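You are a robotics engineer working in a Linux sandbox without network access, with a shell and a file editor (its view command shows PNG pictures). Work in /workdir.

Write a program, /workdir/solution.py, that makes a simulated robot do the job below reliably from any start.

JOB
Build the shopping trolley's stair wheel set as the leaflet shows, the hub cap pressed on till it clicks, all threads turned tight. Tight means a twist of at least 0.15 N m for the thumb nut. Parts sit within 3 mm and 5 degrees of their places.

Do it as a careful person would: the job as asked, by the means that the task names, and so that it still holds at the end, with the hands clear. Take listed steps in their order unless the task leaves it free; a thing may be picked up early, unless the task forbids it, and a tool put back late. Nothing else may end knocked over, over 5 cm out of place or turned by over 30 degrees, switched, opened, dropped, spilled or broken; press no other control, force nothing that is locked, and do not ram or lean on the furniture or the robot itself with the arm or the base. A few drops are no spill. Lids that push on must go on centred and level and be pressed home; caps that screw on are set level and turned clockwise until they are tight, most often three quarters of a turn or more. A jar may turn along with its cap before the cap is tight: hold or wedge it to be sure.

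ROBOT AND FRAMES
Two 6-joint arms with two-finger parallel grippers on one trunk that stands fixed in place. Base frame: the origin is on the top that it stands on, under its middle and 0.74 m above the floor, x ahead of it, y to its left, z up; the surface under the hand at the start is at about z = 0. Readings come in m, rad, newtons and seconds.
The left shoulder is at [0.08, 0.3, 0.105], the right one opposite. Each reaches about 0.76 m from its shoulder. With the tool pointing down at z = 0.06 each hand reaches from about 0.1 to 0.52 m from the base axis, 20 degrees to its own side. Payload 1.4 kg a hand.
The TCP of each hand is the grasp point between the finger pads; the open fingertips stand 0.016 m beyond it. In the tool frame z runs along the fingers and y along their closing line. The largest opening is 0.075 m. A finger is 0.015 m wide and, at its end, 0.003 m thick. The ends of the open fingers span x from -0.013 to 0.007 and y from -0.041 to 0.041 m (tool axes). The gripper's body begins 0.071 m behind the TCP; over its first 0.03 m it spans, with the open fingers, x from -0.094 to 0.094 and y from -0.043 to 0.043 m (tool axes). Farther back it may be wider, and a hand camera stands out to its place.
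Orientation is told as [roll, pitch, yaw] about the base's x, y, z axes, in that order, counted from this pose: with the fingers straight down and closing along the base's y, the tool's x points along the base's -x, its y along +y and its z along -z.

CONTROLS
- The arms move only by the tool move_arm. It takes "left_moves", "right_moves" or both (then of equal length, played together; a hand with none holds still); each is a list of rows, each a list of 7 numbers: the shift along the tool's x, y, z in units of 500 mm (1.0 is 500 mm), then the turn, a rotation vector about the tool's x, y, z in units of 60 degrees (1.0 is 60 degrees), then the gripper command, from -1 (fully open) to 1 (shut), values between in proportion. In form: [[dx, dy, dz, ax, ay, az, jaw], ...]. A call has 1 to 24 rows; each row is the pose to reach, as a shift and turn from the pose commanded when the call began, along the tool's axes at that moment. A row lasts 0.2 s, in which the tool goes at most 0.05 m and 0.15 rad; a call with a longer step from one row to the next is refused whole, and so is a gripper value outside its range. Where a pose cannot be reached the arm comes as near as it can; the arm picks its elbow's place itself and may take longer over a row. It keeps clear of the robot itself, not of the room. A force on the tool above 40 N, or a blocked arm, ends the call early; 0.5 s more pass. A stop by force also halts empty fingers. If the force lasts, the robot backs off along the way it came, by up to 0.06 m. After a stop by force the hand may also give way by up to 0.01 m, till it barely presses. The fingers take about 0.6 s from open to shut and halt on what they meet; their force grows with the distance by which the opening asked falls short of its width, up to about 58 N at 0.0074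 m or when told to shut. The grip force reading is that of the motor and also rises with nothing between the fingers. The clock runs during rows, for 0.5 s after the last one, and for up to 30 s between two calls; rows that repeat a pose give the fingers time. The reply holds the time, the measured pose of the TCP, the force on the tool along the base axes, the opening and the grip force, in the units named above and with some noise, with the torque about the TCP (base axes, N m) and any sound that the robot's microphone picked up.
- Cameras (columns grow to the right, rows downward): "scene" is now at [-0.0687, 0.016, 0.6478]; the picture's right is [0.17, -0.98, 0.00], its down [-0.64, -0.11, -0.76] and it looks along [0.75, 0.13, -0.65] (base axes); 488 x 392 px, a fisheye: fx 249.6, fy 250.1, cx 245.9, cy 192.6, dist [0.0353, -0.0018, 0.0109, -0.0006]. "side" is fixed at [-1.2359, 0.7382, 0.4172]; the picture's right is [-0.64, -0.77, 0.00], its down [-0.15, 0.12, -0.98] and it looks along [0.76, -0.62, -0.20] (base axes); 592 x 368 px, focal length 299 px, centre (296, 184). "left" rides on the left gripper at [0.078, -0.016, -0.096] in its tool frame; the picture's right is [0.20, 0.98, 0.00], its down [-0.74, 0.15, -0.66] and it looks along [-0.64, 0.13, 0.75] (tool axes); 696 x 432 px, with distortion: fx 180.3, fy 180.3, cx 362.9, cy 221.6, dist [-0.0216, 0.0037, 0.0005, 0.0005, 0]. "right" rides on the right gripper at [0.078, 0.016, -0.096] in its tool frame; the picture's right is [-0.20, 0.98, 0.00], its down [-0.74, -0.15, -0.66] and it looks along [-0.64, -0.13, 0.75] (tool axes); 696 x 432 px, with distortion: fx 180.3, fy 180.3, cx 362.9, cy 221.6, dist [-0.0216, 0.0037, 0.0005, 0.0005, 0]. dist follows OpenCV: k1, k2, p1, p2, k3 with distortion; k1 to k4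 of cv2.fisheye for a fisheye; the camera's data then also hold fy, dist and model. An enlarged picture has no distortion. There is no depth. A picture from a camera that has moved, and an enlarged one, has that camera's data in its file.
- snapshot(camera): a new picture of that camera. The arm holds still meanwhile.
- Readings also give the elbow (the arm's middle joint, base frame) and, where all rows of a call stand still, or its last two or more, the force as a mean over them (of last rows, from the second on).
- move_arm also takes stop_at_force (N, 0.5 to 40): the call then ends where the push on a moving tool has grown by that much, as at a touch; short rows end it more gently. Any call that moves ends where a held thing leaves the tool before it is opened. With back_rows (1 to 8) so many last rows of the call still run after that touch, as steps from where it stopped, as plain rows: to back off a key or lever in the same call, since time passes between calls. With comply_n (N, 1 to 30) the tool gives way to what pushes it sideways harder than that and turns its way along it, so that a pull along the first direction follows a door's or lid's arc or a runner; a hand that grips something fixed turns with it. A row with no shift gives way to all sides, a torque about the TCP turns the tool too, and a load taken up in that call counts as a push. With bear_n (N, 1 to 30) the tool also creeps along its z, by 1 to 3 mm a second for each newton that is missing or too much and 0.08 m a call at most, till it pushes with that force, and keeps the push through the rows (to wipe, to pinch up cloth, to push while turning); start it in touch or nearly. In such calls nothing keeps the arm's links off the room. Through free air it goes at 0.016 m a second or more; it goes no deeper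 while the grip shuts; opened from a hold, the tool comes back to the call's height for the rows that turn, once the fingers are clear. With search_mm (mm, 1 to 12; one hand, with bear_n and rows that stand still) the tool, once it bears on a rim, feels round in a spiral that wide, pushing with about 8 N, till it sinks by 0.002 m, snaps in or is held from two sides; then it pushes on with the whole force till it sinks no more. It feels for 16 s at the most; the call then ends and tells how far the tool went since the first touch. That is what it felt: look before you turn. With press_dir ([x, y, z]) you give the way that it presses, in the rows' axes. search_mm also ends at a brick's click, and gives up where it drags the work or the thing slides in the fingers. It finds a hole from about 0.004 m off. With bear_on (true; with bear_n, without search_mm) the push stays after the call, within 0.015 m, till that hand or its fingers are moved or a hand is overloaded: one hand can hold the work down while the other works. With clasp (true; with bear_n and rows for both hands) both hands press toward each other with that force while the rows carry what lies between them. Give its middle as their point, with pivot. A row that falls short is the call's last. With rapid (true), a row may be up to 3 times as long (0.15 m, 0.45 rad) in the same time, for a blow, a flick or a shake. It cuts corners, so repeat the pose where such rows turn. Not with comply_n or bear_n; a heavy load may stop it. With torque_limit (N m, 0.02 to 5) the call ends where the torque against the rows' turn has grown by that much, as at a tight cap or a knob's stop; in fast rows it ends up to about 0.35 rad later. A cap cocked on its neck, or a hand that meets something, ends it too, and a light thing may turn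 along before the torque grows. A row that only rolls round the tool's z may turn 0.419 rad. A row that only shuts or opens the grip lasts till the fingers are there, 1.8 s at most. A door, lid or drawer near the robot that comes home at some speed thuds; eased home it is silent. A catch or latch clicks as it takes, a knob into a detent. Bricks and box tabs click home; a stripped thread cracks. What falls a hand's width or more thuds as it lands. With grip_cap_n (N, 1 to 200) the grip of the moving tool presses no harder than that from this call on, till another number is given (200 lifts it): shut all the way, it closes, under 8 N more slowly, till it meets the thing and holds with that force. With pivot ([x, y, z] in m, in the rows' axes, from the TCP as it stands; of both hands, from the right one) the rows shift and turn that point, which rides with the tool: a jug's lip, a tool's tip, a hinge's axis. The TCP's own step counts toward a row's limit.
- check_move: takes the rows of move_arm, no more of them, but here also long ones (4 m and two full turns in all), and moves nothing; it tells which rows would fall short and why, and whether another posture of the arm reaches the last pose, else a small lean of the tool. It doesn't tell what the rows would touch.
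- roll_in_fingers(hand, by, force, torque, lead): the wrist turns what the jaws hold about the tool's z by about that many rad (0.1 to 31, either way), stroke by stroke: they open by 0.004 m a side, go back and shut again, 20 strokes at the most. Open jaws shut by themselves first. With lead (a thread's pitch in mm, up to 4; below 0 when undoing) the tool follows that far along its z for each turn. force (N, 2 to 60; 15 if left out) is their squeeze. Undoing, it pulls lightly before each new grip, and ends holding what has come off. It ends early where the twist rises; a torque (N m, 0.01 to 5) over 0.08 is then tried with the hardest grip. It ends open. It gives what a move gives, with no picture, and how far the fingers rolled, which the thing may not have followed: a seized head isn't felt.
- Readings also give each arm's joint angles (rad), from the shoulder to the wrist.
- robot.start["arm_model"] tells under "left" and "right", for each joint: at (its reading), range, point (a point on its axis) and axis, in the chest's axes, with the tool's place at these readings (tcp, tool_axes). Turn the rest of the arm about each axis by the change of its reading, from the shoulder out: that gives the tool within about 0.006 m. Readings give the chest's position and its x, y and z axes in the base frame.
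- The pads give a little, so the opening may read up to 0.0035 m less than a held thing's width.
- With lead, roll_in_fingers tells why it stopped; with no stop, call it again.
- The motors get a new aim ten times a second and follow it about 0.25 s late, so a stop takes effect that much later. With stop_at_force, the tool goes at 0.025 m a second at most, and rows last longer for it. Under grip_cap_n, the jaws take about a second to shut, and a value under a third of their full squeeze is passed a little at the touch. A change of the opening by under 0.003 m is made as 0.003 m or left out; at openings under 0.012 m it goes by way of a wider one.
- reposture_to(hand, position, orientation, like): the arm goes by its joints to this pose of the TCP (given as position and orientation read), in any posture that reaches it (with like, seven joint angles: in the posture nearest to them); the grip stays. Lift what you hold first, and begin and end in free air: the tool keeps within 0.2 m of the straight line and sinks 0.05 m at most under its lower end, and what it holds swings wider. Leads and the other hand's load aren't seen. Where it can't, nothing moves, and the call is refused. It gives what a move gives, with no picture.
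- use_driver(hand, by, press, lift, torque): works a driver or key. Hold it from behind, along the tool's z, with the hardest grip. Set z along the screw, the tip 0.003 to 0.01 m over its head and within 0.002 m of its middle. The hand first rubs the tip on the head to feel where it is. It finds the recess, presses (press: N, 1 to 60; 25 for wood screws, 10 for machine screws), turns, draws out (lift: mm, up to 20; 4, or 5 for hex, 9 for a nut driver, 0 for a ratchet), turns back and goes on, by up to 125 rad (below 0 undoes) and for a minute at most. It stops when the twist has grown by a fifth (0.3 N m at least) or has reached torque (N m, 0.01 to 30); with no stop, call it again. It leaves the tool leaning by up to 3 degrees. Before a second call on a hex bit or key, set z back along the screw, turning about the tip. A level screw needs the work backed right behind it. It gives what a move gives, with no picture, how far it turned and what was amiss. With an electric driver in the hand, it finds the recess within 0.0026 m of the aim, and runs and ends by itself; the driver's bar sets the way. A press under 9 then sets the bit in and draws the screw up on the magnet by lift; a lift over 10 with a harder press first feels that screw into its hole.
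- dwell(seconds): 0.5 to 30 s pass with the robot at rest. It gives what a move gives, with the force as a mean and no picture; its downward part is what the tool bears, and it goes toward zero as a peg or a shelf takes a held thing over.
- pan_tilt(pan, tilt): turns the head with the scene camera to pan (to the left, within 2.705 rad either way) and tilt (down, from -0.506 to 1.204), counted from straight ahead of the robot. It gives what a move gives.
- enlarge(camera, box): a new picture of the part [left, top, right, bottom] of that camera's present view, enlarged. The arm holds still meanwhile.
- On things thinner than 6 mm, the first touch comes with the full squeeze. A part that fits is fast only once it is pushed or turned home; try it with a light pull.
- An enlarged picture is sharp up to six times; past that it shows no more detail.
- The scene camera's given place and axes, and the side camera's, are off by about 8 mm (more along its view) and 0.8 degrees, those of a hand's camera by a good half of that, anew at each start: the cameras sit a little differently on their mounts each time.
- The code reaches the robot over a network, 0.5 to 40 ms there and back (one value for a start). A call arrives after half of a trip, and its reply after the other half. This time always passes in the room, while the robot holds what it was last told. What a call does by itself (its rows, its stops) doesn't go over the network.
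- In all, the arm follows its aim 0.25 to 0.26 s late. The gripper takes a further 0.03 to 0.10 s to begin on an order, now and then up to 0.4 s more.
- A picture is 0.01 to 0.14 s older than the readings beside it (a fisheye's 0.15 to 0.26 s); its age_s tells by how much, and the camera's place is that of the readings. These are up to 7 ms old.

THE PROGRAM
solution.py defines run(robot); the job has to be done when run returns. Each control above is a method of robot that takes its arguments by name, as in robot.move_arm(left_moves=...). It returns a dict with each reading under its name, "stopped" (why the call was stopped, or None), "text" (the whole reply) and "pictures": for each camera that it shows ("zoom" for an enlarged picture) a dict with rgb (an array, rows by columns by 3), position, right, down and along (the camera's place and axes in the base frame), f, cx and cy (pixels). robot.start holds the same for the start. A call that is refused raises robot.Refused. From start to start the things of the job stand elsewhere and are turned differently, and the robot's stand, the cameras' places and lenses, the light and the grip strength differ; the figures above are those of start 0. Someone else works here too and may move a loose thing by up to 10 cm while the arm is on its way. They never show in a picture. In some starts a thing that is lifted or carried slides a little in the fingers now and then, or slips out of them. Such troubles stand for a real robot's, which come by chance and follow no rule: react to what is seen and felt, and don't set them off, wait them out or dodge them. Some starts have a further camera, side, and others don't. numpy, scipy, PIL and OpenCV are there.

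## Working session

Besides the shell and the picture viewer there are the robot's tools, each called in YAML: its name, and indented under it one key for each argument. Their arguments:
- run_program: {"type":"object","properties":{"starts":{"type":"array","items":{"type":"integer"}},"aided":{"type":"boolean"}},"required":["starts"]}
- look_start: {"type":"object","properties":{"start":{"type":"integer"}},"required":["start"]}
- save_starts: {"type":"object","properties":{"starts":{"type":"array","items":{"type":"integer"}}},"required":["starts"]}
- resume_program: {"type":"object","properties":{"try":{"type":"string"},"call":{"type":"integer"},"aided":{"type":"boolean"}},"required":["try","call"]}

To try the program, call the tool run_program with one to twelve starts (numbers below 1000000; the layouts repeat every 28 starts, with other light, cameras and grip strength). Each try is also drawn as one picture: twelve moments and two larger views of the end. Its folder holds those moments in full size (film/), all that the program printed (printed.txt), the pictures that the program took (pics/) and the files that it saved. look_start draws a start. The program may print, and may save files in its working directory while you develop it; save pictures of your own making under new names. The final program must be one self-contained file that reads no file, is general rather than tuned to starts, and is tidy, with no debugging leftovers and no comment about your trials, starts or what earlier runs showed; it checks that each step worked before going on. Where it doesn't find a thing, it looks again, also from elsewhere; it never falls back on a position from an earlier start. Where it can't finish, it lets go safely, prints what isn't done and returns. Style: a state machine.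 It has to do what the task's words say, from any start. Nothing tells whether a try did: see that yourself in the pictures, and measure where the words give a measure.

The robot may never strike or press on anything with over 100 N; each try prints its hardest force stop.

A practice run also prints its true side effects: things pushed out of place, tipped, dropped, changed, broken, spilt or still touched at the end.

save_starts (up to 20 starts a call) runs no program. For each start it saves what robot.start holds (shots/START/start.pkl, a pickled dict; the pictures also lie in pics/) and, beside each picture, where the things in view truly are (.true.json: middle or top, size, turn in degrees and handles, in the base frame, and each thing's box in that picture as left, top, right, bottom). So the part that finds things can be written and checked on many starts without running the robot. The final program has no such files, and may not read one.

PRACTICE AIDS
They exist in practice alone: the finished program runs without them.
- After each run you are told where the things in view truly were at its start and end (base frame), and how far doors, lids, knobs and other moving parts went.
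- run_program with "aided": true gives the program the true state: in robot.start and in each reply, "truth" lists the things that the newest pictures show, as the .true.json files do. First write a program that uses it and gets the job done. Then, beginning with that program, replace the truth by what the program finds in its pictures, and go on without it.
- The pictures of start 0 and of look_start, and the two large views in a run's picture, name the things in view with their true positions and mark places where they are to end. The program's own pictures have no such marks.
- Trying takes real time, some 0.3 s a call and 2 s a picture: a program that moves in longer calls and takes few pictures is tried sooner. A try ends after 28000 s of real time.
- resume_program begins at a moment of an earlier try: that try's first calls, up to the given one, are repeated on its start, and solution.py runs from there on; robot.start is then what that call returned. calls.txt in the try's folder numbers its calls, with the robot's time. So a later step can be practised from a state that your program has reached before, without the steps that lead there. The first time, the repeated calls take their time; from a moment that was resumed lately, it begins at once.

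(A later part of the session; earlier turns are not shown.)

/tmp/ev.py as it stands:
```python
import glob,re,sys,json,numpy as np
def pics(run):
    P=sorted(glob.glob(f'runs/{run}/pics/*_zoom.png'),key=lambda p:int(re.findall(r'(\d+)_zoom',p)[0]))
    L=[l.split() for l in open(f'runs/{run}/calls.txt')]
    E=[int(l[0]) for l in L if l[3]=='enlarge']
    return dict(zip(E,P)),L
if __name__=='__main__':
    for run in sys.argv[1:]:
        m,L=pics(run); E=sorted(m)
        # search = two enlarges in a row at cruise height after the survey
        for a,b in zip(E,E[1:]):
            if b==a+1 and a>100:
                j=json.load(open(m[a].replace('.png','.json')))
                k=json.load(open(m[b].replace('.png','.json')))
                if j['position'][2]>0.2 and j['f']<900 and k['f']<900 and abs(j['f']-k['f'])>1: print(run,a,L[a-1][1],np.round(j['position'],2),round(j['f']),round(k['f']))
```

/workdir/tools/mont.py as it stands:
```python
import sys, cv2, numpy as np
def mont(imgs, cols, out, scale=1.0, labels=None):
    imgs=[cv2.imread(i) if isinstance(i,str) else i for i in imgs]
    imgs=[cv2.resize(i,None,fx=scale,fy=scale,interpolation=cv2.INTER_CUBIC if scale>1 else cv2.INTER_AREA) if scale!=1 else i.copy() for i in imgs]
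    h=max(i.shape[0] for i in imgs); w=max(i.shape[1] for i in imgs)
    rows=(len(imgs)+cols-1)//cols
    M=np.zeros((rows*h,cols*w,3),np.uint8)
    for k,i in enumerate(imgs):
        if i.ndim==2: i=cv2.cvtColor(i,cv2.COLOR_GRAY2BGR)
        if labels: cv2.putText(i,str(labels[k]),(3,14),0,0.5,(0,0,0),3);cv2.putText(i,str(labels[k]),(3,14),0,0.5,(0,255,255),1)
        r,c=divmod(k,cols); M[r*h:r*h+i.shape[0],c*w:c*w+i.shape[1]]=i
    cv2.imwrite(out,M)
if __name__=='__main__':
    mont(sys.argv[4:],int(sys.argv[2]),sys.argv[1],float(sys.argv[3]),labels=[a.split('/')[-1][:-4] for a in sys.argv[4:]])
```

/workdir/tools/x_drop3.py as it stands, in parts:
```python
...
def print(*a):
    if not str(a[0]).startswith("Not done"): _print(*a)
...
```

```bash
cd /workdir; cat src/40_arm.py
```

```text
# ---------------------------------------------------------------------------------------------
# The robot
# ---------------------------------------------------------------------------------------------

class Rig:
    """The robot, with its latest readings and its cameras."""

    def __init__(self, robot):
        self.robot, self.readings, self.clicked = robot, robot.start, False
        self.lenses = {name: dict(data, size=np.array(np.shape(data["rgb"])[1::-1]), rgb=None)
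                       for name, data in robot.start["pictures"].items()}
        self.arms = [Arm(self, hand) for hand in ("left", "right")]

    def call(self, control, **arguments):
        try:
            reply = getattr(self.robot, control)(**arguments)
        except self.robot.Refused as refusal:
            raise Trouble(f"{control} was refused: {refusal}") from refusal
        if "left_position" in reply:
            self.readings = reply
        heard = reply["text"].partition("heard:")[2]
        self.clicked = self.clicked or "snap" in heard or "click" in heard
        if reply.get("stopped"):    # a stop sets both aims to where the hands are
            for arm in self.arms:
                arm.aim, arm.adrift = arm.read, False
        return reply

    def enlarge(self, camera, directions):
        """An enlarged picture that takes in these directions (camera axes), as far as it can."""
        lens = self.lenses[camera]
        aside = norm(directions[:, :2], axis=1, keepdims=True) + 1e-9
        angle = np.minimum(np.arctan2(aside, directions[:, 2:]), 1.15)
        radius = angle if lens.get("model") == "fisheye" else np.tan(angle)
        radius = radius * (1 + lens["dist"][0] * radius ** 2 + lens["dist"][1] * radius ** 4)
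        pixels = directions[:, :2] / aside * radius * lens["f"] + (lens["cx"], lens["cy"])
        low, high = np.clip([pixels.min(0), pixels.max(0)], 0, lens["size"])
        shape = lens["size"] if camera != "scene" else np.full(2, lens["size"].min())
        half = shape / 2 * np.clip(((high - low) / shape).max(), 1 / 6, 1)
        middle = np.clip((low + high) / 2, half, lens["size"] - half)
        box = [int(round(value)) for value in np.r_[middle - half, middle + half]]
        return self.call("enlarge", camera=camera, box=box)["pictures"]["zoom"]

    def scan(self):
        """Pictures of the head camera that cover the table between them."""
        pictures = []
        for pan, tilt in [(1.3, 0.78), (0.65, 0.78), (0, 0.78), (-0.65, 0.78), (-1.3, 0.78),
                          (-0.9, 1.13), (0, 1.13), (0.9, 1.13)]:
            self.call("pan_tilt", pan=pan, tilt=tilt)
            data = self.enlarge("scene", np.array([(-0.34, 0, 1), (0.34, 0, 1)]))
            pictures.append(Picture(data, camera_frame(data)))
        return pictures


Sighting = namedtuple("Sighting", "joints read thing seen doubt")
Sighting.__doc__ = """A thing on the table as the hand's camera saw it, for the calibration."""


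class Arm:
    """One arm. Poses are true ones, unless named 'read': as the motors tell them."""
    USED = [0, 1, 3, 4, 5, 6]
    STIFFNESS = np.array([80, 80, 80, 10, 10, 6.5])     # N m per rad
    OPEN = 75.0
    CRUISE = 128.0
    # The errors: six joint offsets, the base's tilt about x and y, the shoulder's sag with reach,
    # and an offset of the tool.
    ERROR_MEAN = np.r_[np.zeros(7), -0.9 * DEG, np.zeros(7)]
    ERROR_SPREAD = np.r_[np.array([2.5, 2, 3, 3, 3, 3, 0.4, 0.4, 0.3]) * DEG, 1, 1, 1,
                         np.full(3, 0.25 * DEG)]
    START_SPREAD = np.array([4, 8, 4])      # they nearly cancel at the place where the tool starts

    def __init__(self, rig, hand):
        self.rig, self.hand = rig, hand
        start = rig.readings
        model, chest = start["arm_model"][hand], np.eye(4)
        chest[:3, :3] = np.array(start["chest axes"]).T
        chest[:3, 3] = 1000 * np.array(start["chest position"])
        self.zero = np.array(model["at"])[self.USED]
        self.limits = np.array(model["range"])[self.USED].T
        self.points = carry(chest, 1000 * np.array(model["point"])[self.USED])
        self.axes = np.array(model["axis"])[self.USED] @ chest[:3, :3].T
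        self.axes /= norm(self.axes, axis=1, keepdims=True)
        self.tool_at_zero = chest @ frame(1000 * np.array(model["tcp"]), Rotation.from_matrix(
            np.array(model["tool_axes"]).T).as_rotvec())
        self.base = self.points[0, :2]
        self.read_mount = inv(self.read) @ camera_frame(start["pictures"][hand])
        self.mount = self.read_mount
        self.error, self.sightings = self.ERROR_MEAN, []
        self.misfit = 0.0       # by how many standard deviations the sightings disagree
        self.mounted = self.calibrated = False
        self.aim, self.asked_opening = self.read, self.OPEN
        self.adrift = False     # whether the aim is only roughly known

    # -- readings

    def reading(self, name):
        return np.array(self.rig.readings[f"{self.hand}_{name}"], float)

    @property
    def read(self):
        spin = Rotation.from_euler("xyz", self.reading("orientation")).as_rotvec()
        return frame(1000 * self.reading("position"), spin) @ FINGERS_DOWN

    @property
    def joints(self):
        return self.reading("joint angles")[self.USED]

    @property
    def opening(self):
        return 1000 * float(self.reading("gripper_width"))

    @property
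    def tool(self):
        return self.correction(self.joints) @ self.read

    @property
    def push(self):
        """How hard the tool presses down. It grows by about 0.8 N for each mm that the aim sinks
        under a tool that is held up."""
        return self.reading("wrist_force")[2]

    @property
    def twist(self):
        """How hard the tool turns clockwise, friction included."""
        return self.reading("ft_torque")[2]

    # -- kinematics

    def chain(self, joints):
        """The tool's frame, and the frames of the links."""
        turns = frame(spin=self.axes * (joints - self.zero)[:, None])
        turns[:, :3, 3] = self.points - np.einsum("kij,kj->ki", turns[:, :3, :3], self.points)
        links = [HOME]
        for turn in turns:
            links.append(links[-1] @ turn)
        return links[-1] @ self.tool_at_zero, np.array(links[:-1])

    def correction(self, joints, error=None):
        """What turns the read pose into the true one, at these joint angles."""
        error = self.error if error is None else error
        read = self.chain(joints)[0]
        bent = joints + error[:6]
        bent[1] += error[8] * (norm(read[:2, 3] - self.base) - 280) / 100
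        foot = frame(self.points[0])
        return (foot @ frame(spin=(error[6], error[7], 0)) @ inv(foot) @ self.chain(bent)[0]
                @ offset(error[9:]) @ inv(read))

    def slopes(self, joints):
        """The tool's frame, and how it shifts and turns with each joint."""
        tool, links = self.chain(joints)
        axes = np.einsum("kij,kj->ki", links[:, :3, :3], self.axes)
        points = np.einsum("kij,kj->ki", links[:, :3, :3], self.points) + links[:, :3, 3]
        return tool, np.cross(axes, tool[:3, 3] - points), axes

    def solve(self, read, joints=None):
        """The joint angles that come nearest to a read pose, and by how many mm they miss it."""
        if joints is None:
            joints = np.array([heading(read[:2, 3] - self.base) * self.axes[0, 2],
                               0.3, 1.6, 1.2, np.pi / 2, 0])
        for _ in range(40):
            tool, shifts, turns = self.slopes(joints)
            miss = np.r_[read[:3, 3] - tool[:3, 3], 200 * offset_of(read @ inv(tool))[3:]]
            if norm(miss) < 0.02:
                break
            slope = np.c_[shifts, 200 * turns].T
            change = np.linalg.solve(slope.T @ slope + 20 * np.eye(6), slope.T @ miss)
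            change *= min(1, 0.5 / np.abs(change).max())
            joints = np.clip(joints + change, self.limits[0] + 0.03, self.limits[1] - 0.03)
        return joints, norm(miss)

    def read_for(self, pose):
        """The read pose at which the tool truly stands at this pose, with its joint angles and
        by how much they miss."""
        read, joints = pose, None
        for _ in range(3):
            joints, miss = self.solve(read, joints)
            read = inv(self.correction(joints)) @ pose
        return read, joints, miss

    def reaches(self, pose):
        _, joints, miss = self.read_for(pose)
        return miss < 0.5 and joints[2] > 0.45

    def accepts(self, poses):
        """Asks the robot whether the arm gets to these poses without meeting the robot itself."""
        rows = self.rows_for([self.read_for(pose)[0] for pose in poses])
        return "every row" in self.rig.call("check_move", **{f"{self.hand}_moves": rows})["text"]

    def bearing(self, pose):
        return heading(pose[:2, 3] - self.base)

    # -- moving

    def rows_for(self, reads):
        units = np.r_[[500] * 3, [np.pi / 3] * 3]
        jaw = float(np.clip(1 - 2 * self.asked_opening / self.OPEN, -1, 1))
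        return [[*(offset_of(inv(self.aim) @ read) / units).round(7).tolist(), jaw]
                for read in reads]

    def play(self, reads, **options):
        """Runs through read poses, one a row."""
        for first in range(0, len(reads), 24):
            part = reads[first:first + 24]
            reply = self.rig.call("move_arm", **{f"{self.hand}_moves": self.rows_for(part)},
                                  **options)
            if reply["stopped"]:
                raise Trouble(reply["stopped"])
            if "out of reach" in reply["text"]:
                self.aim = raised(self.read, -self.push / 0.8 if self.push > 6 else 0)
                self.adrift = True
                raise Trouble(f"the place is out of the {self.hand} arm's reach")
            self.aim = part[-1]

    @staticmethod
    def paced(way, pace):
        """Rows along a way of poses, at most pace mm apart, starting and ending gently."""
        steps = [offset_of(inv(a) @ b) for a, b in zip(way, way[1:])]
        marks = np.cumsum([0] + [max(norm(s[:3]) / pace, norm(s[3:]) / 0.11, 1e-6) for s in steps])
        count = int(np.ceil(1.25 * marks[-1]))
        share = np.arange(1, count + 1) / count
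        share -= 0.25 * np.sin(2 * np.pi * share) / (2 * np.pi)
        places = np.interp(share * marks[-1], marks, np.arange(len(way)))
        legs = np.minimum(places.astype(int), len(way) - 2)
        return [between(way[leg], way[leg + 1], place - leg) for leg, place in zip(legs, places)]

    def move(self, pose, pace=20.0, **options):
        """Goes straight to a pose."""
        read = self.read_for(pose)[0]
        self.play(self.paced([self.aim, read], pace) + [read], **options)

    def aloft(self, pose):
        """The pose at cruising height above this one, leaning outward if the reach needs it."""
        high = raised(pose, max(0.0, self.CRUISE - pose[2, 3]))
        outward = (pose[:2, 3] - self.base) / norm(pose[:2, 3] - self.base)
        for lean in np.arange(0, 50, 4) * DEG:
            leaning = high.copy()
            leaning[:3, :3] = (frame(spin=lean * np.cross((*outward, 0), (0, 0, 1))) @ high)[:3, :3]
            if self.reaches(leaning):
                return leaning
        return high

    def lookout(self, place):
        """A pose near the arm's base from which the hand's camera sees a place."""
        distance = norm(place[:2] - self.base)
        out = np.clip(distance - 30, 180, 320)
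        lean = max(0.0, np.arctan2(distance - out + 80, 224) - 28 * DEG)
        return self.aloft(frame((*self.base, 0), (0, 0, heading(place[:2] - self.base)))
                          @ tool_pose((out, 0, self.CRUISE), 0, lean))

    def travel(self, goal):
        """Rises to cruising height, goes over by the joints and sinks to the goal."""
        first, last = (self.read_for(self.aloft(end))[1]
                       for end in (self.correction(self.joints) @ self.aim, goal))
        way = [self.aloft(self.correction(joints) @ self.chain(joints)[0])
               for joints in np.linspace(first, last, 2 + int(4 * np.abs(last - first).max()))]
        reads = [self.read_for(pose)[0] for pose in way + [goal]]
        self.play(self.paced([self.aim] + reads, 30.0) + reads[-1:])
        if norm(self.tool[:3, 3] - goal[:3, 3]) > 15 and not self.adrift:
            raise Trouble(f"the {self.hand} hand did not get to its place")

    def nudge(self, pose, gain=1.0, sink=0.0):
        """Shifts the aim by what the tool still lacks to a pose, since soft joints trail it, and
        lowers it by sink."""
        read, wanted = self.read, inv(self.correction(self.joints)) @ pose
        aim = raised(self.aim @ offset(gain * offset_of(inv(read) @ wanted)), -sink)
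        self.play(self.paced([self.aim, aim], 6.0) + [aim])

    def settle(self, pose, within=0.5, tries=6):
        """Nudges the tool in free air until it stands at a pose."""
        for _ in range(tries):
            if self.push > 12:
                raise Trouble(f"something is in the {self.hand} hand's way")
            lack = pose[:3, 3] - self.tool[:3, 3]
            turn = norm(offset_of(inv(self.tool) @ pose)[3:])
            if norm(lack[:2]) < within and abs(lack[2]) < 1.5 * within and turn < 0.5 * DEG:
                break
            self.nudge(pose, 0.9)

    def relieve(self):
        """Takes the push off the tool."""
        for _ in range(2):
            self.play(self.paced([self.aim, self.read], 8.0) + [self.read])

    def press(self, force):
        """Adds this force to the push of a tool that is held up. The aim is shifted the way that
        the soft joints give, so that nothing pushes sideways."""
        tool, shifts, _ = self.slopes(self.joints)
        bent = self.joints - shifts[:, 2] * force / 1000 / self.STIFFNESS
        aim = self.chain(bent)[0] @ inv(tool) @ self.aim
        self.play(self.paced([self.aim, aim], 6.0) + [aim])

    def rise(self, height):
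        self.move(raised(self.tool, height), 10.0)

    def park(self, inward=0.0, height=340.0):
        """Draws the hand back and up, swung by this angle toward the other arm. An aim that is
        adrift is set anew there."""
        bearing = -inward * np.sign(self.base[1])
        self.travel(frame((*self.base, 0), (0, 0, bearing))
                    @ tool_pose((320, 0, height), 0, 65 * DEG))
        if self.adrift:
            aim, self.adrift = self.read, False
            self.rig.call("reposture_to", hand=self.hand,
                          position=self.reading("position").tolist(),
                          orientation=self.reading("orientation").tolist(),
                          like=self.reading("joint angles").tolist())
            self.aim = aim

    def grips(self, width):
        """Whether the opening is that for a part of this width; the pads give a little."""
        return abs(self.opening - width + 1) < 4

    def jaws(self, opening, **options):
        self.asked_opening = opening
        self.play([self.aim], **options)

    # -- seeing

    def look(self, points, border=6.0):
        """An enlarged picture of these points and of the border round them."""
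        local = carry(inv(self.tool @ self.mount), points)
        corners = border * np.array([(-1, -1, 0), (-1, 1, 0), (1, -1, 0), (1, 1, 0)])
        data = self.rig.enlarge(self.hand, (local[:, None] + corners).reshape(-1, 3))
        read = camera_frame(data) @ inv(self.read_mount)
        picture = Picture(data, self.correction(self.joints) @ read @ self.mount)
        picture.read, picture.tool = read, picture.camera @ inv(self.mount)
        picture.fingers = [(Fingers(self.opening), picture.tool)]
        return picture

    def calibrate_mount(self):
        """Finds where the camera truly sits, from the open fingers. Tells whether it did."""
        picture = self.look(carry(self.tool, [(7, y, z) for y in (-55, 55) for z in (15, -30)]), 10)
        picture.camera = self.read_mount
        found = fit([picture], [(Fingers(self.opening), HOME)], HOME,
                    [8, 8, 8, 0.3 * DEG, 0.3 * DEG, 0.3 * DEG], [12, 12, 16, 0, 0, 0],
                    pivot=self.read_mount)
        if found.match < 0.6:
            return False
        self.mount = inv(found.pose) @ self.read_mount
        return True

    def calibrate_joints(self, leeway):
        """Fits the arm's errors so that all sightings of a thing show it at one place on the
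        table, within about leeway mm of where it was thought to be."""
        play = np.diag(np.square(np.r_[0.35, 0.35, 0.3, np.array([0.15, 0.15, 0.1]) * DEG]))
        weights = [inv(np.linalg.cholesky(one.doubt + play)) for one in self.sightings]
        things = list(dict.fromkeys(one.thing for one in self.sightings))
        groups = [things.index(one.thing) for one in self.sightings]
        count = len(self.error)

        def poses(values):
            return [thing.pose @ frame((x, y, 0), (0, 0, yaw * DEG))
                    for thing, (x, y, yaw) in zip(things, values[count:].reshape(-1, 3))]

        def misses(values):
            error, places = self.ERROR_MEAN + values[:count] * self.ERROR_SPREAD, poses(values)
            at_start = self.correction(self.zero, error) @ self.tool_at_zero - self.tool_at_zero
            return np.concatenate([values[:count], values[count:] / leeway,
                                   at_start[:3, 3] / self.START_SPREAD] + [
                weight @ offset_of(inv(places[group]) @ self.correction(one.joints, error)
                                   @ one.read @ self.mount @ one.seen)
                for one, weight, group in zip(self.sightings, weights, groups)])

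        start = np.r_[(self.error - self.ERROR_MEAN) / self.ERROR_SPREAD, np.zeros(3 * len(things))]
        result = least_squares(misses, start, loss="soft_l1", f_scale=3, max_nfev=15)
        self.error = self.ERROR_MEAN + result.x[:count] * self.ERROR_SPREAD
        self.misfit = np.sqrt(np.mean(result.fun[len(start):] ** 2))
        for thing, pose in zip(things, poses(result.x)):
            thing.pose = pose
        log("calibration", self.misfit, self.error[:9] / DEG)
```

```bash
cd /workdir; cat > /tmp/m1.py <<'E'
import sys; sys.path.insert(0,'/tmp')
from ev import pics
m,L=pics('044_start1026')
ks=[k for k in sorted(m) if 540<=k<=602]
print(ks)
print(' '.join(m[k] for k in ks[-9:]))
E
python3 /tmp/m1.py; python3 tools/mont.py /tmp/a.png 3 0.7 $(python3 /tmp/m1.py | tail -1)
```

```text
[540, 542, 547, 560, 561, 563, 565, 566, 575, 576, 579, 593, 600, 601]
runs/044_start1026/pics/605_zoom.png runs/044_start1026/pics/607_zoom.png runs/044_start1026/pics/608_zoom.png runs/044_start1026/pics/618_zoom.png runs/044_start1026/pics/619_zoom.png runs/044_start1026/pics/622_zoom.png runs/044_start1026/pics/636_zoom.png runs/044_start1026/pics/643_zoom.png runs/044_start1026/pics/644_zoom.png
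```

View /tmp/a.png

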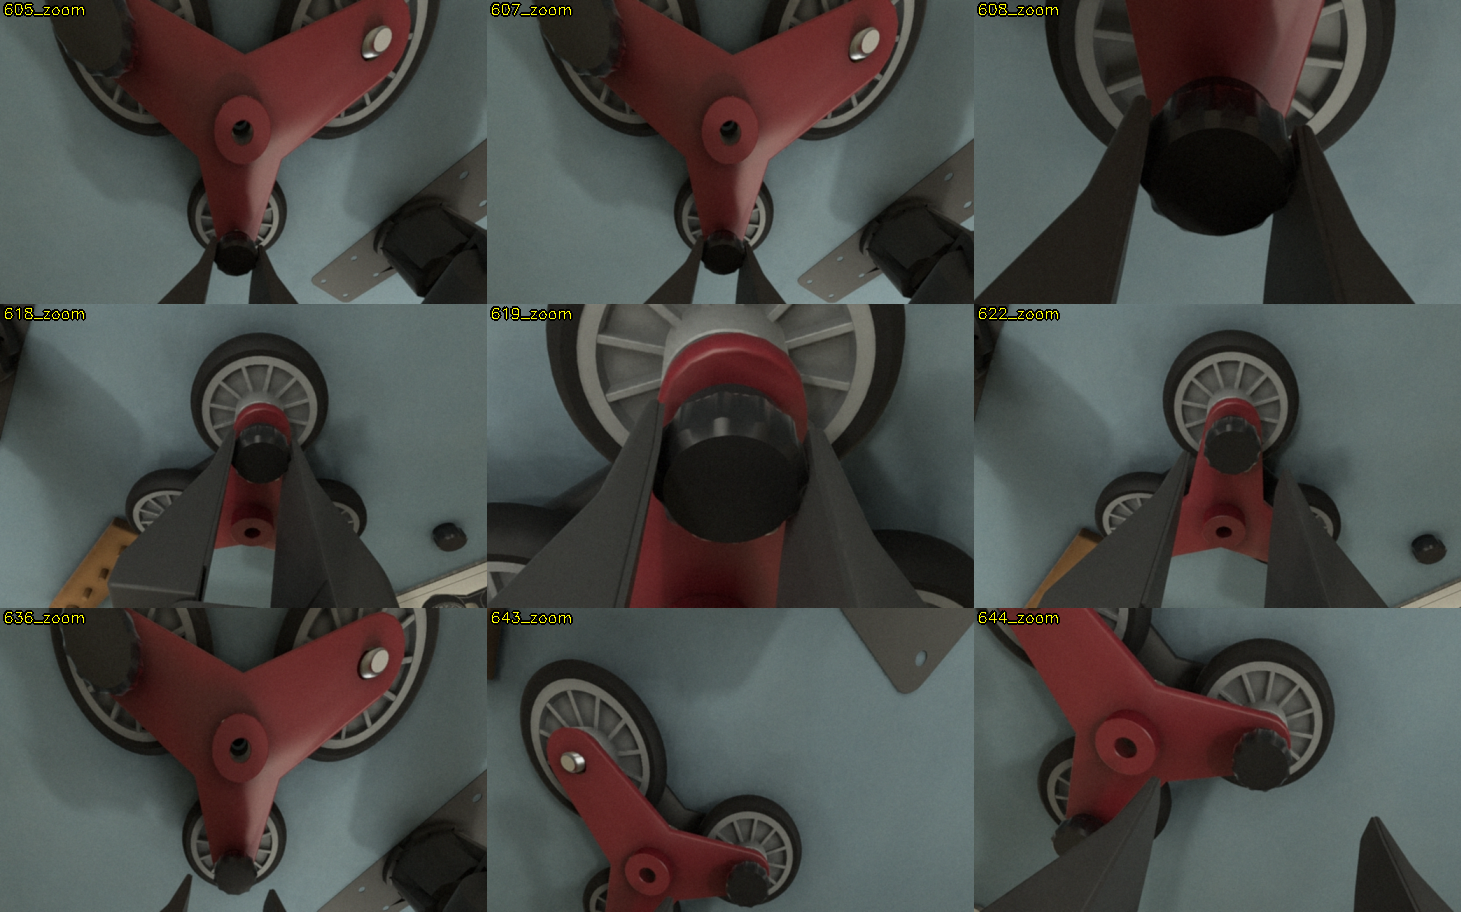

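```bash
cd /workdir; cat src/30_vision.py; cat src/25_things.py
```

```text
# ---------------------------------------------------------------------------------------------
# Pictures, and fitting a body's edges to them
# ---------------------------------------------------------------------------------------------

def camera_frame(data):
    """The frame that a picture's data give for its camera."""
    axes = np.array([data["right"], data["down"], data["along"]], float).T
    return frame(1000 * np.array(data["position"]), Rotation.from_matrix(axes).as_rotvec())


class Picture:
    """An enlarged picture, with the best known frame of its camera."""

    def __init__(self, data, camera):
        self.rgb = cv2.GaussianBlur(np.asarray(data["rgb"], np.float32), (0, 0), 0.6)
        self.focal, self.centre = data["f"], np.array([data["cx"], data["cy"]]) - 0.5
        self.size = np.array(self.rgb.shape[1::-1])
        self.camera = camera

    @property
    def eye(self):
        return self.camera[:3, 3]

    def project(self, points):
        local = carry(inv(self.camera), points)
        return local[..., :2] / np.maximum(local[..., 2:], 1e-3) * self.focal + self.centre

    def shows(self, pixels, border=4):
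        return ((pixels > border) & (pixels < self.size - 1 - border)).all(-1)

    def scale(self, point):
        """Pixels per mm at a point."""
        return self.focal / max(carry(inv(self.camera), point)[2], 30.0)

    def normals(self, points, tangents):
        along = self.project(points + 0.05 * tangents) - self.project(points)
        return along[:, ::-1] * (1, -1) / (norm(along, axis=1, keepdims=True) + 1e-9)

    def edge_field(self, blur):
        """Per pixel a complex number: its size tells how clear an edge is there, its angle is
        twice that of the edge's normal."""
        shade = np.log(cv2.GaussianBlur(self.rgb, (0, 0), max(0.5, blur / 3)) + 25)
        slope = (cv2.Sobel(shade, -1, 1, 0) + 1j * cv2.Sobel(shade, -1, 0, 1)) / 8
        field = (slope ** 2).sum(2) / ((np.abs(slope) ** 2).sum(2) + (0.03 / max(1, blur / 2)) ** 2)
        return sum(unit * cv2.GaussianBlur(np.ascontiguousarray(part), (0, 0), blur / 2)
                   for unit, part in ((1, field.real), (1j, field.imag)))

    def nearest_edges(self, pixels, normals, reach):
        """How far along each normal the likeliest edge lies, and a weight for its clearness."""
        steps = np.arange(-reach - 3, reach + 3.01, 0.5)
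        across = pixels[:, None] + normals[:, None] * steps[:, None]
        profile = 0
        for aside in (-2, -1, 0, 1, 2):
            spots = (across + aside * (normals[:, ::-1] * (1, -1))[:, None]).astype(np.float32)
            profile = profile + cv2.remap(self.rgb, spots[..., 0], spots[..., 1], cv2.INTER_LINEAR,
                                          borderMode=cv2.BORDER_REPLICATE) / 5
        slope = 2 * norm(gaussian_filter1d(profile, 1.5, axis=1, order=1), axis=2)
        clear = slope / (profile.mean(2) + 25)
        peak = (slope >= maximum_filter(slope, (1, 3))) & (np.abs(steps) <= reach)
        score = peak * np.minimum(clear, 0.2) * np.exp(-0.5 * (steps / (0.6 * reach)) ** 2)
        rows, best = np.arange(len(pixels)), np.clip(score.argmax(1), 1, len(steps) - 2)
        before, at, after = (slope[rows, best + k] for k in (-1, 0, 1))
        shift = 0.25 * (before - after) / np.minimum(before - 2 * at + after, -1e-6)
        weight = np.clip((clear[rows, best] - 0.012) / 0.03, 0, 1) * (score[rows, best] > 0)
        return steps[best] + np.clip(shift, -0.5, 0.5), weight


Fit = namedtuple("Fit", "pose match count doubt")
Fit.__doc__ = """A body's pose, the share and the number of its edge points that were found in
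the pictures, and the covariance of the pose about the pivot."""


def six_of(xy, z, tilt, yaw):
    """Six numbers for a fit, from mm and degrees."""
    return np.array([xy, xy, z, tilt * DEG, tilt * DEG, yaw * DEG])


def coarse_offsets(picture, edges, pivot, reach, keep):
    """The offsets about the pivot, within reach, that best lay the edges on the picture's."""
    points, tangents = edges
    thin = max(1, len(points) // 150)
    points, tangents = points[::thin], tangents[::thin]
    local = carry(inv(pivot), points)
    scale = picture.scale(points.mean(0))
    travel = np.asarray(reach) * np.r_[1, 1, 1, [norm(local, axis=1).mean()] * 3]
    moving = travel > 0
    step = max(0.6, 1.5 / scale, (np.prod(2 * travel[moving]) / 9000) ** (1 / moving.sum()))
    counts = 2 * np.ceil(travel / step).astype(int) + 1
    grid = np.stack(np.meshgrid(*[np.linspace(-r, r, n) for r, n in zip(reach, counts)],
                                indexing="ij"), -1).reshape(-1, 6)
    edginess = picture.edge_field(step * scale)
    wanted = (picture.normals(points, tangents) @ (1, -1j)) ** 2

    def scores(moves):
        turned = local @ moves[:, :3, :3].transpose(0, 2, 1)
        pixels = picture.project(turned + moves[:, None, :3, 3])
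        shown = picture.shows(pixels)
        column, row = np.rint(pixels * shown[..., None]).astype(int).transpose(2, 0, 1)
        return ((edginess[row, column] * wanted).real * shown).mean(1)

    score = np.concatenate([scores(pivot @ offset(grid[first:first + 500]))
                            for first in range(0, len(grid), 500)])
    peaks = np.flatnonzero(score >= maximum_filter(score.reshape(counts), 5).ravel())
    return grid[peaks[np.argsort(-score[peaks])[:keep]]]


def refine(pictures, edges, pivot, start, spread, reaches=(1.8, 1.2, 0.8, 0.5, 0.4)):
    """Gauss-Newton on the distances of model edges from picture edges. The offset about the pivot
    is drawn toward zero with these standard deviations."""
    step, prior = np.array(start, float), np.diag(1 / np.square(spread))
    for reach_mm in reaches:
        moved = pivot @ offset(step) @ inv(pivot)
        rows = []
        for picture, (points, tangents) in zip(pictures, edges):
            points, tangents = carry(moved, points), tangents @ moved[:3, :3].T
            shown = picture.shows(picture.project(points))
            if not shown.any():
                continue
            points, tangents = points[shown], tangents[shown]
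            pixels, normals = picture.project(points), picture.normals(points, tangents)
            scale = picture.scale(points.mean(0))
            reach = max(2.0, reach_mm * scale, 2.2 * reach_mm)
            gap, weight = picture.nearest_edges(pixels, normals, reach)
            push = np.stack([((picture.project(points + 0.01 * axis) - pixels) * normals).sum(1)
                             for axis in pivot[:3, :3].T], 1) / 0.01
            lever = carry(inv(pivot), points) - step[:3]
            each = np.ones(len(gap))
            rows.append((np.c_[push, np.cross(lever, push)], gap, weight,
                         each * max(0.5, reach / 3.5), each * np.hypot(1, 0.25 * scale),
                         each * max(1.0, 0.2 * scale)))
        if not rows:
            return step, 0.0, 0, inv(prior)
        slope, gap, weight, soft, noise, near = joined(rows)
        change = np.zeros(6)
        for _ in range(6):
            trust = weight / (1 + ((gap - slope @ change) / soft) ** 2) / noise ** 2
            firmness = slope.T @ (slope * trust[:, None]) + prior
            change = np.linalg.solve(firmness, slope.T @ (trust * gap) - prior @ step)
        step += change
    found = (np.abs(gap - slope @ change) < near) & (weight > 0.3)
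    return step, found.mean(), found.sum(), inv(firmness)


def fit(pictures, body, guess, spread, reach=None, pivot=None, hiders=()):
    """Fits a body to pictures. Spread (how sure the guess is) and reach (how far to search) are
    six numbers each: shifts and turns about the pivot, which is the guess unless given."""
    pivot = guess if pivot is None else pivot

    def pose_at(step):
        return pivot @ offset(step) @ inv(pivot) @ guess

    def edges_at(step):
        back = guess @ inv(pose_at(step))
        points, tangents = visible_edges(placed(body, pose_at(step)), pictures[0].eye, hiders)
        return carry(back, points), tangents @ back[:3, :3].T

    starts = [np.zeros(6)]
    edges = edges_at(starts[0])
    if len(edges[0]) < 10:
        return Fit(guess, 0.0, 0, np.diag(np.square(spread)))
    if reach is not None:
        starts += list(coarse_offsets(pictures[0], edges, pivot, reach, 3))
    trials = [refine(pictures, [edges] * len(pictures), pivot, start, spread) for start in starts]
    trials.append(refine(pictures, [edges] * len(pictures), pivot, starts[0], spread,
                         (4, 3, 2, 1.2, 0.8, 0.5, 0.4)))
    step = max(trials, key=lambda trial: trial[2])[0]
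    step, match, count, doubt = refine(pictures, [edges_at(step)] * len(pictures), pivot, step,
                                       spread)
    return Fit(pose_at(step), match, count, doubt)


def recognise(picture, thing, slack):
    """Fits a thing to the picture of a camera whose own place is unsure by slack mm. Gives None
    if the thing is not found."""
    for nearer in (0, 0.6 * slack, -0.6 * slack):
        pose, pivot = frame(-nearer * picture.camera[:3, 2]) @ thing.pose, picture.camera.copy()
        for _ in range(2):
            pivot[:3, 3] = extent(placed(thing.body, pose)).mean(0)
            rough = fit([picture], thing.body, pose, six_of(slack, slack / 2, 4, 5),
                        six_of(slack, slack / 4, 0, 5), pivot, picture.fingers)
            found = fit([picture], thing.body, rough.pose, six_of(5, 5, 3, 3),
                        hiders=picture.fingers)
            if found.match > 0.62:
                return found
            pose = found.pose
    return None


# ---------------------------------------------------------------------------------------------
# The parts of the kit
# ---------------------------------------------------------------------------------------------

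# Colours against the table's, as logarithms: lightness, red to green and blue to green; then how
# far each may differ.
BARE = (-0.2, 0.0, 0.0), (0.5, 0.06, 0.06)
BLACK = (-1.08, 0.15, -0.1), (0.35, 0.14, 0.14)
DARK = (-0.75, 0.13, -0.08), (0.7, 0.07, 0.08)
GREY = (0.12, 0.12, -0.07), (0.4, 0.06, 0.06)
WHITE = (0.2, 0.15, -0.11), (0.5, 0.08, 0.08)
RED = (-0.79, 0.89, -0.02), (0.5, 0.25, 0.25)
BRASS = (-0.66, 0.49, -0.97), (0.5, 0.22, 0.3)
GLEAMING_BRASS = (-0.3, 0.45, -0.95), (0.8, 0.22, 0.35)


@dataclass(eq=False)
class Kind:
    """A sort of part. Its own frame lies in the middle of its foot."""
    name: str
    colour: tuple
    body: list
    seats: list         # where such parts belong, in the axle plate's frame
    entry: float = 0.0  # the height at which the foot meets what it is put on
    width: float = 0.0  # where the fingers take it
    tips: float = 0.0   # the height of the fingertips above its foot then
    stand: float = 0.0  # the height of its foot as the kit is laid out
    round: bool = True
    standing: "Kind" = None     # for a tube that lies on its side: what it is when it stands

    def __post_init__(self):
        self.lies = self.standing is not None
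        self.standing = self.standing or self
        self.height = extent(self.body)[:, 2].max()
        self.radius = norm(extent(self.body[:1])[:, :2], axis=1).max()


def fallen(kind, colour):
    """A tube that lies along the x axis of its frame, its foot toward -x."""
    place = frame((-kind.height / 2, 0, kind.radius), (0, np.pi / 2, 0))
    return Kind(f"fallen {kind.name}", colour, placed(kind.body, place), kind.seats,
                width=kind.width, round=False, standing=kind)


def on_pins(height):
    return [raised(axle, height) for axle in AXLES]


BOARD = 12.0    # the height of the peg board on which the tubes stand
AXLE_PLATE = Kind("axle plate", BLACK,
                  [(Star(), HOME), (SPIGOT, HOME)] + [(PIN, axle) for axle in AXLES], [HOME],
                  width=16, tips=9, round=False)
SPACER_TUBE = Kind("spacer tube", WHITE, [(SPACER, HOME)], [raised(HOME, 7)], 19, 24, 24, BOARD)
BRASS_BUSH = Kind("brass bush", BRASS, [(BUSH, HOME)], on_pins(7), 64, 14, 26, BOARD)
TROLLEY_WHEEL = Kind("wheel", DARK, [(WHEEL, HOME)], on_pins(7), 49, 26, 31.5)
OUTER_PLATE = Kind("outer plate", RED, [(Star(4.4), HOME), (BOSS, HOME)], [raised(HOME, 49)], 64,
                   26, 9, round=False)
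THUMB_NUT = Kind("thumb nut", BLACK, [(NUT, HOME)], on_pins(56), 64, 26, 5.5)
HUB_CAP = Kind("hub cap", GREY, [(CAP, HOME)], [raised(HOME, 56)], 68, 34, 5)
LEAFLET = [AXLE_PLATE, SPACER_TUBE, BRASS_BUSH, TROLLEY_WHEEL, OUTER_PLATE, THUMB_NUT, HUB_CAP]
PLATES = [AXLE_PLATE, OUTER_PLATE]
FALLEN_SPACER, FALLEN_BUSH = fallen(SPACER_TUBE, WHITE), fallen(BRASS_BUSH, GLEAMING_BRASS)


@dataclass(eq=False)
class Thing:
    """A part at its last known pose. The axle plate carries the parts that were put on it."""
    kind: Kind
    pose: np.ndarray
    carried: list = field(default_factory=list)
    turned: float = 0.0     # how far a nut has been turned on its pin
    caught: bool = False
    tight: bool = False
    laid: bool = False      # whether a fallen tube has been laid ready for standing it up

    @property
    def body(self):
        return self.kind.body + [piece for part in self.carried for piece in part.placed]

    @property
    def firm_body(self):
        """The body for fine measuring. Wheels have play and nuts run down, so once the outer plate
        is on, only the plates count."""
        if not any(part.kind is OUTER_PLATE for part in self.carried):
            return self.body
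        return self.kind.body + [(shape if part.kind is OUTER_PLATE else shape.blank(), place)
                                 for part in self.carried for shape, place in part.placed]

    @property
    def placed(self):
        return placed(self.body, self.pose)

    @property
    def on_peg(self):
        return self.kind.stand > 0 and self.pose[2, 3] > 6


def overlap(one, other):
    """Whether two things are too near each other to be both real. A tube or a wheel may well have
    dropped between the arms of a plate."""
    if (other.kind in PLATES and one.kind.standing.stand
            or other.carried and one.kind is TROLLEY_WHEEL):
        return any(overlap(one, Thing(part.kind, other.pose @ part.pose)) for part in other.carried)
    if one.kind.lies and other.kind.stand and other.kind is not one.kind.standing:
        return False
    small, large = sorted(Star.waist if thing.kind is OUTER_PLATE else thing.kind.radius
                          for thing in (one, other))
    return apart(one.pose, other.pose) < max(25, large + small / 2)
```

```bash
cd /workdir; cat src/35_search.py; cat tools/build.py; cat runs/044_start1026/pics/636_zoom.json; ls tools; cat runs/044_start1033/printed.txt runs/044_start1025/printed.txt runs/044_start1029/printed.txt
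```

```text
# ---------------------------------------------------------------------------------------------
# Finding parts anywhere on the table: by colour and size first, then by their edges
# ---------------------------------------------------------------------------------------------

CELL = 3.0


def cells(xs, ys):
    return np.stack(np.meshgrid(xs, ys, [0.0], indexing="ij"), -1)[:, :, 0]


TABLE = cells(np.arange(0, 640, CELL), np.arange(-750, 750, CELL))


def plan_view(picture, height):
    """The picture's shades laid on a level plane over the table, and which cells it shows."""
    pixels = picture.project(TABLE + (0, 0, height)).astype(np.float32)
    shade = np.log(cv2.GaussianBlur(picture.rgb, (0, 0), 1.0) + 6)
    return cv2.remap(shade, pixels, None, cv2.INTER_LINEAR), picture.shows(pixels)


def likeness(shade, colour):
    """How much shades, counted from the table's, are like a colour: from 0 to 1."""
    red, green, blue = np.moveaxis(shade, -1, 0)
    tint = np.stack([(red + green + blue) / 3, red - green, blue - green], -1)
    return np.exp(-0.5 * np.square((tint - colour[0]) / colour[1]).sum(-1))


def table_shade(pictures):
    views = [plan_view(picture, 0) for picture in pictures]
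    return np.median(np.concatenate([shade[shown & (np.abs(TABLE[..., 0] - 270) < 200)]
                                     for shade, shown in views]), axis=0)


def bare_cells(pictures):
    """Which cells of the table some of the pictures shows to be bare."""
    table, views = table_shade(pictures), [plan_view(picture, 0) for picture in pictures]
    bare = [shown & (likeness(shade - table, BARE) > 0.2) for shade, shown in views]
    return median_filter(np.any(bare, axis=0), 3)


def covers(kind, points, margin):
    """Which points, in a part's frame, its outline covers when grown by the margin."""
    x, y = np.abs(points[..., 0]), np.abs(points[..., 1])
    if kind.lies:
        return (x < kind.standing.height / 2 + margin) & (y < kind.width / 2 + margin)
    if kind.round:
        return np.hypot(x, y) < kind.radius + margin
    return kind.body[0][0].holds(points + (0, 0, 3.5), margin)


def stencils(kind, yaw):
    """Two filters that take the mean: over the part, and over a band around it."""
    count = int(kind.radius / CELL) + 7
    span = np.arange(-count, count + 1) * CELL
    points = carry(frame(spin=(0, 0, -yaw)), cells(span, span))
    within, near, far = (covers(kind, points, margin) for margin in (-1, 7, 16))
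    return within / within.sum(), (far & ~near) / (far & ~near).sum()


def hunches(picture, kind, table):
    """Poses at which the picture shows a patch of this kind's colour and size, each with a mark
    from 0 to 1. But for the tubes, which may be on their board, there has to be table round it."""
    height = min(kind.height, kind.body[0][0].height)
    shade, shown = plan_view(picture, kind.stand + 0.6 * height)
    alike, bare = (likeness(shade - table, colour) * shown for colour in (kind.colour, BARE))
    yaws = [0.0] if kind.round else np.arange(15 if kind.lies else 10) * 12 * DEG
    answers = np.array([cv2.filter2D(alike, -1, np.subtract(*stencils(kind, yaw))) for yaw in yaws])
    ground = 1.0 if kind.standing.stand else cv2.filter2D(bare, -1, stencils(kind, 0)[1])
    marks = answers.max(0) * np.minimum(4 * ground, 1)
    peaks = map(tuple, np.argwhere((marks >= maximum_filter(marks, 9)) & (marks > 0.15)))
    return [(frame(TABLE[cell] + (0, 0, kind.stand), (0, 0, yaws[answers[(..., *cell)].argmax()])),
             marks[cell]) for cell in sorted(peaks, key=lambda cell: -marks[cell])[:12]]


def along_sight(pose, eye, height):
    """The upright pose at this height that lies on the same line of sight."""
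    ray = pose[:3, 3] - eye
    return level(frame(ray * (height - pose[2, 3]) / ray[2]) @ pose, height)


def detect(pictures, kinds):
    """The things of these kinds that pictures of one camera seem to show: the large kinds first,
    and of each the likeliest first."""
    table, leads = table_shade(pictures), []
    for picture, kind in product(pictures, kinds):
        turn = 0 if kind.round else 9
        for pose, mark in hunches(picture, kind, table):
            if picture.shows(picture.project(carry(pose, (0, 0, kind.height / 2))), 20):
                found = fit([picture], kind.body, pose, six_of(15, 12, 1, turn + 0.01),
                            six_of(12, 0, 0, turn))
                if found.match > 0.5 and found.match + mark > 1.05:
                    leads.append((-kind.radius, -found.match - mark,
                                  Thing(kind, along_sight(found.pose, picture.eye, kind.stand))))
    return [lead[2] for lead in sorted(leads, key=lambda lead: lead[:2])]


"""build.py final | dev [extra.py ...] [--resume RUN CALL]"""
import sys,glob,base64,pickle,zlib,os
os.chdir('/workdir')
src=''.join(open(f).read() for f in sorted(glob.glob('src/*.py')))
open('core.py','w').write(''.join(l for l in src.splitlines(True) if not l.lstrip().startswith('log(')))
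a=sys.argv[1:]
if a and a[0]=='final': open('solution.py','w').write(''.join(l for l in src.splitlines(True) if not l.lstrip().startswith('log(')).rstrip()+'\n')
elif a:
    out=src.replace('state = state()','state = _dev_step(self, state)')+open('tools/devtail.py').read(); state='None'
    if '--resume' in a:
        i=a.index('--resume'); ck=pickle.load(open(a[i+1]+'/ckpt.pkl','rb')); state=repr(base64.b64encode(ck[int(a[i+2])]).decode()); a=a[:i]
    out+=f'\nRESUME={state}\n'
    for f in a[1:]: out+='\n'+open(f).read()
    open('solution.py','w').write(out)
    compile(out,'solution.py','exec')
{"position": [0.2714, 0.3072, 0.2043], "right": [-0.8201, -0.5713, 0.0332], "down": [-0.4123, 0.63, 0.6581], "along": [-0.3969, 0.526, -0.7522], "f": 352.9, "cx": 322.0, "cy": 449.0, "age_s": 0.027}brief.sh
build.py
cal0.py
devbase.py
devtail.py
dv.py
fing.py
geo.py
kin.py
layouts.py
ld.py
lf.sh
lg.sh
lint.py
mont.py
solution_031.py
solution_039.py
solution_044.py
sub.py
tiles.py
tune.py
x_done.py
x_drop.py
x_drop1.py
x_drop2.py
x_drop3.py
x_truth.py
A thumb nut is tight: it holds 0.28 N m.
A thumb nut is tight: it holds 0.29 N m.
A thumb nut is tight: it holds 0.30 N m.
In 'unhold': stopped in row 6 (left hand): the arm was blocked (arm near the other arm); the commanded pose is now the measured one.
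In 'approach': the hub cap is no longer where it was.
A thumb nut is tight: it holds 0.29 N m.
In 'tighten': the helper's fingers are not on their nut.
In 'arrange': the axle plate is not to be seen.
A thumb nut is tight: it holds 0.29 N m.
A thumb nut is tight: it holds 0.28 N m.
A thumb nut is tight: it holds 0.29 N m.
A thumb nut is tight: it holds 0.31 N m.
A thumb nut is tight: it holds 0.30 N m.
In 'push_home': the place is out of the left arm's reach.
```

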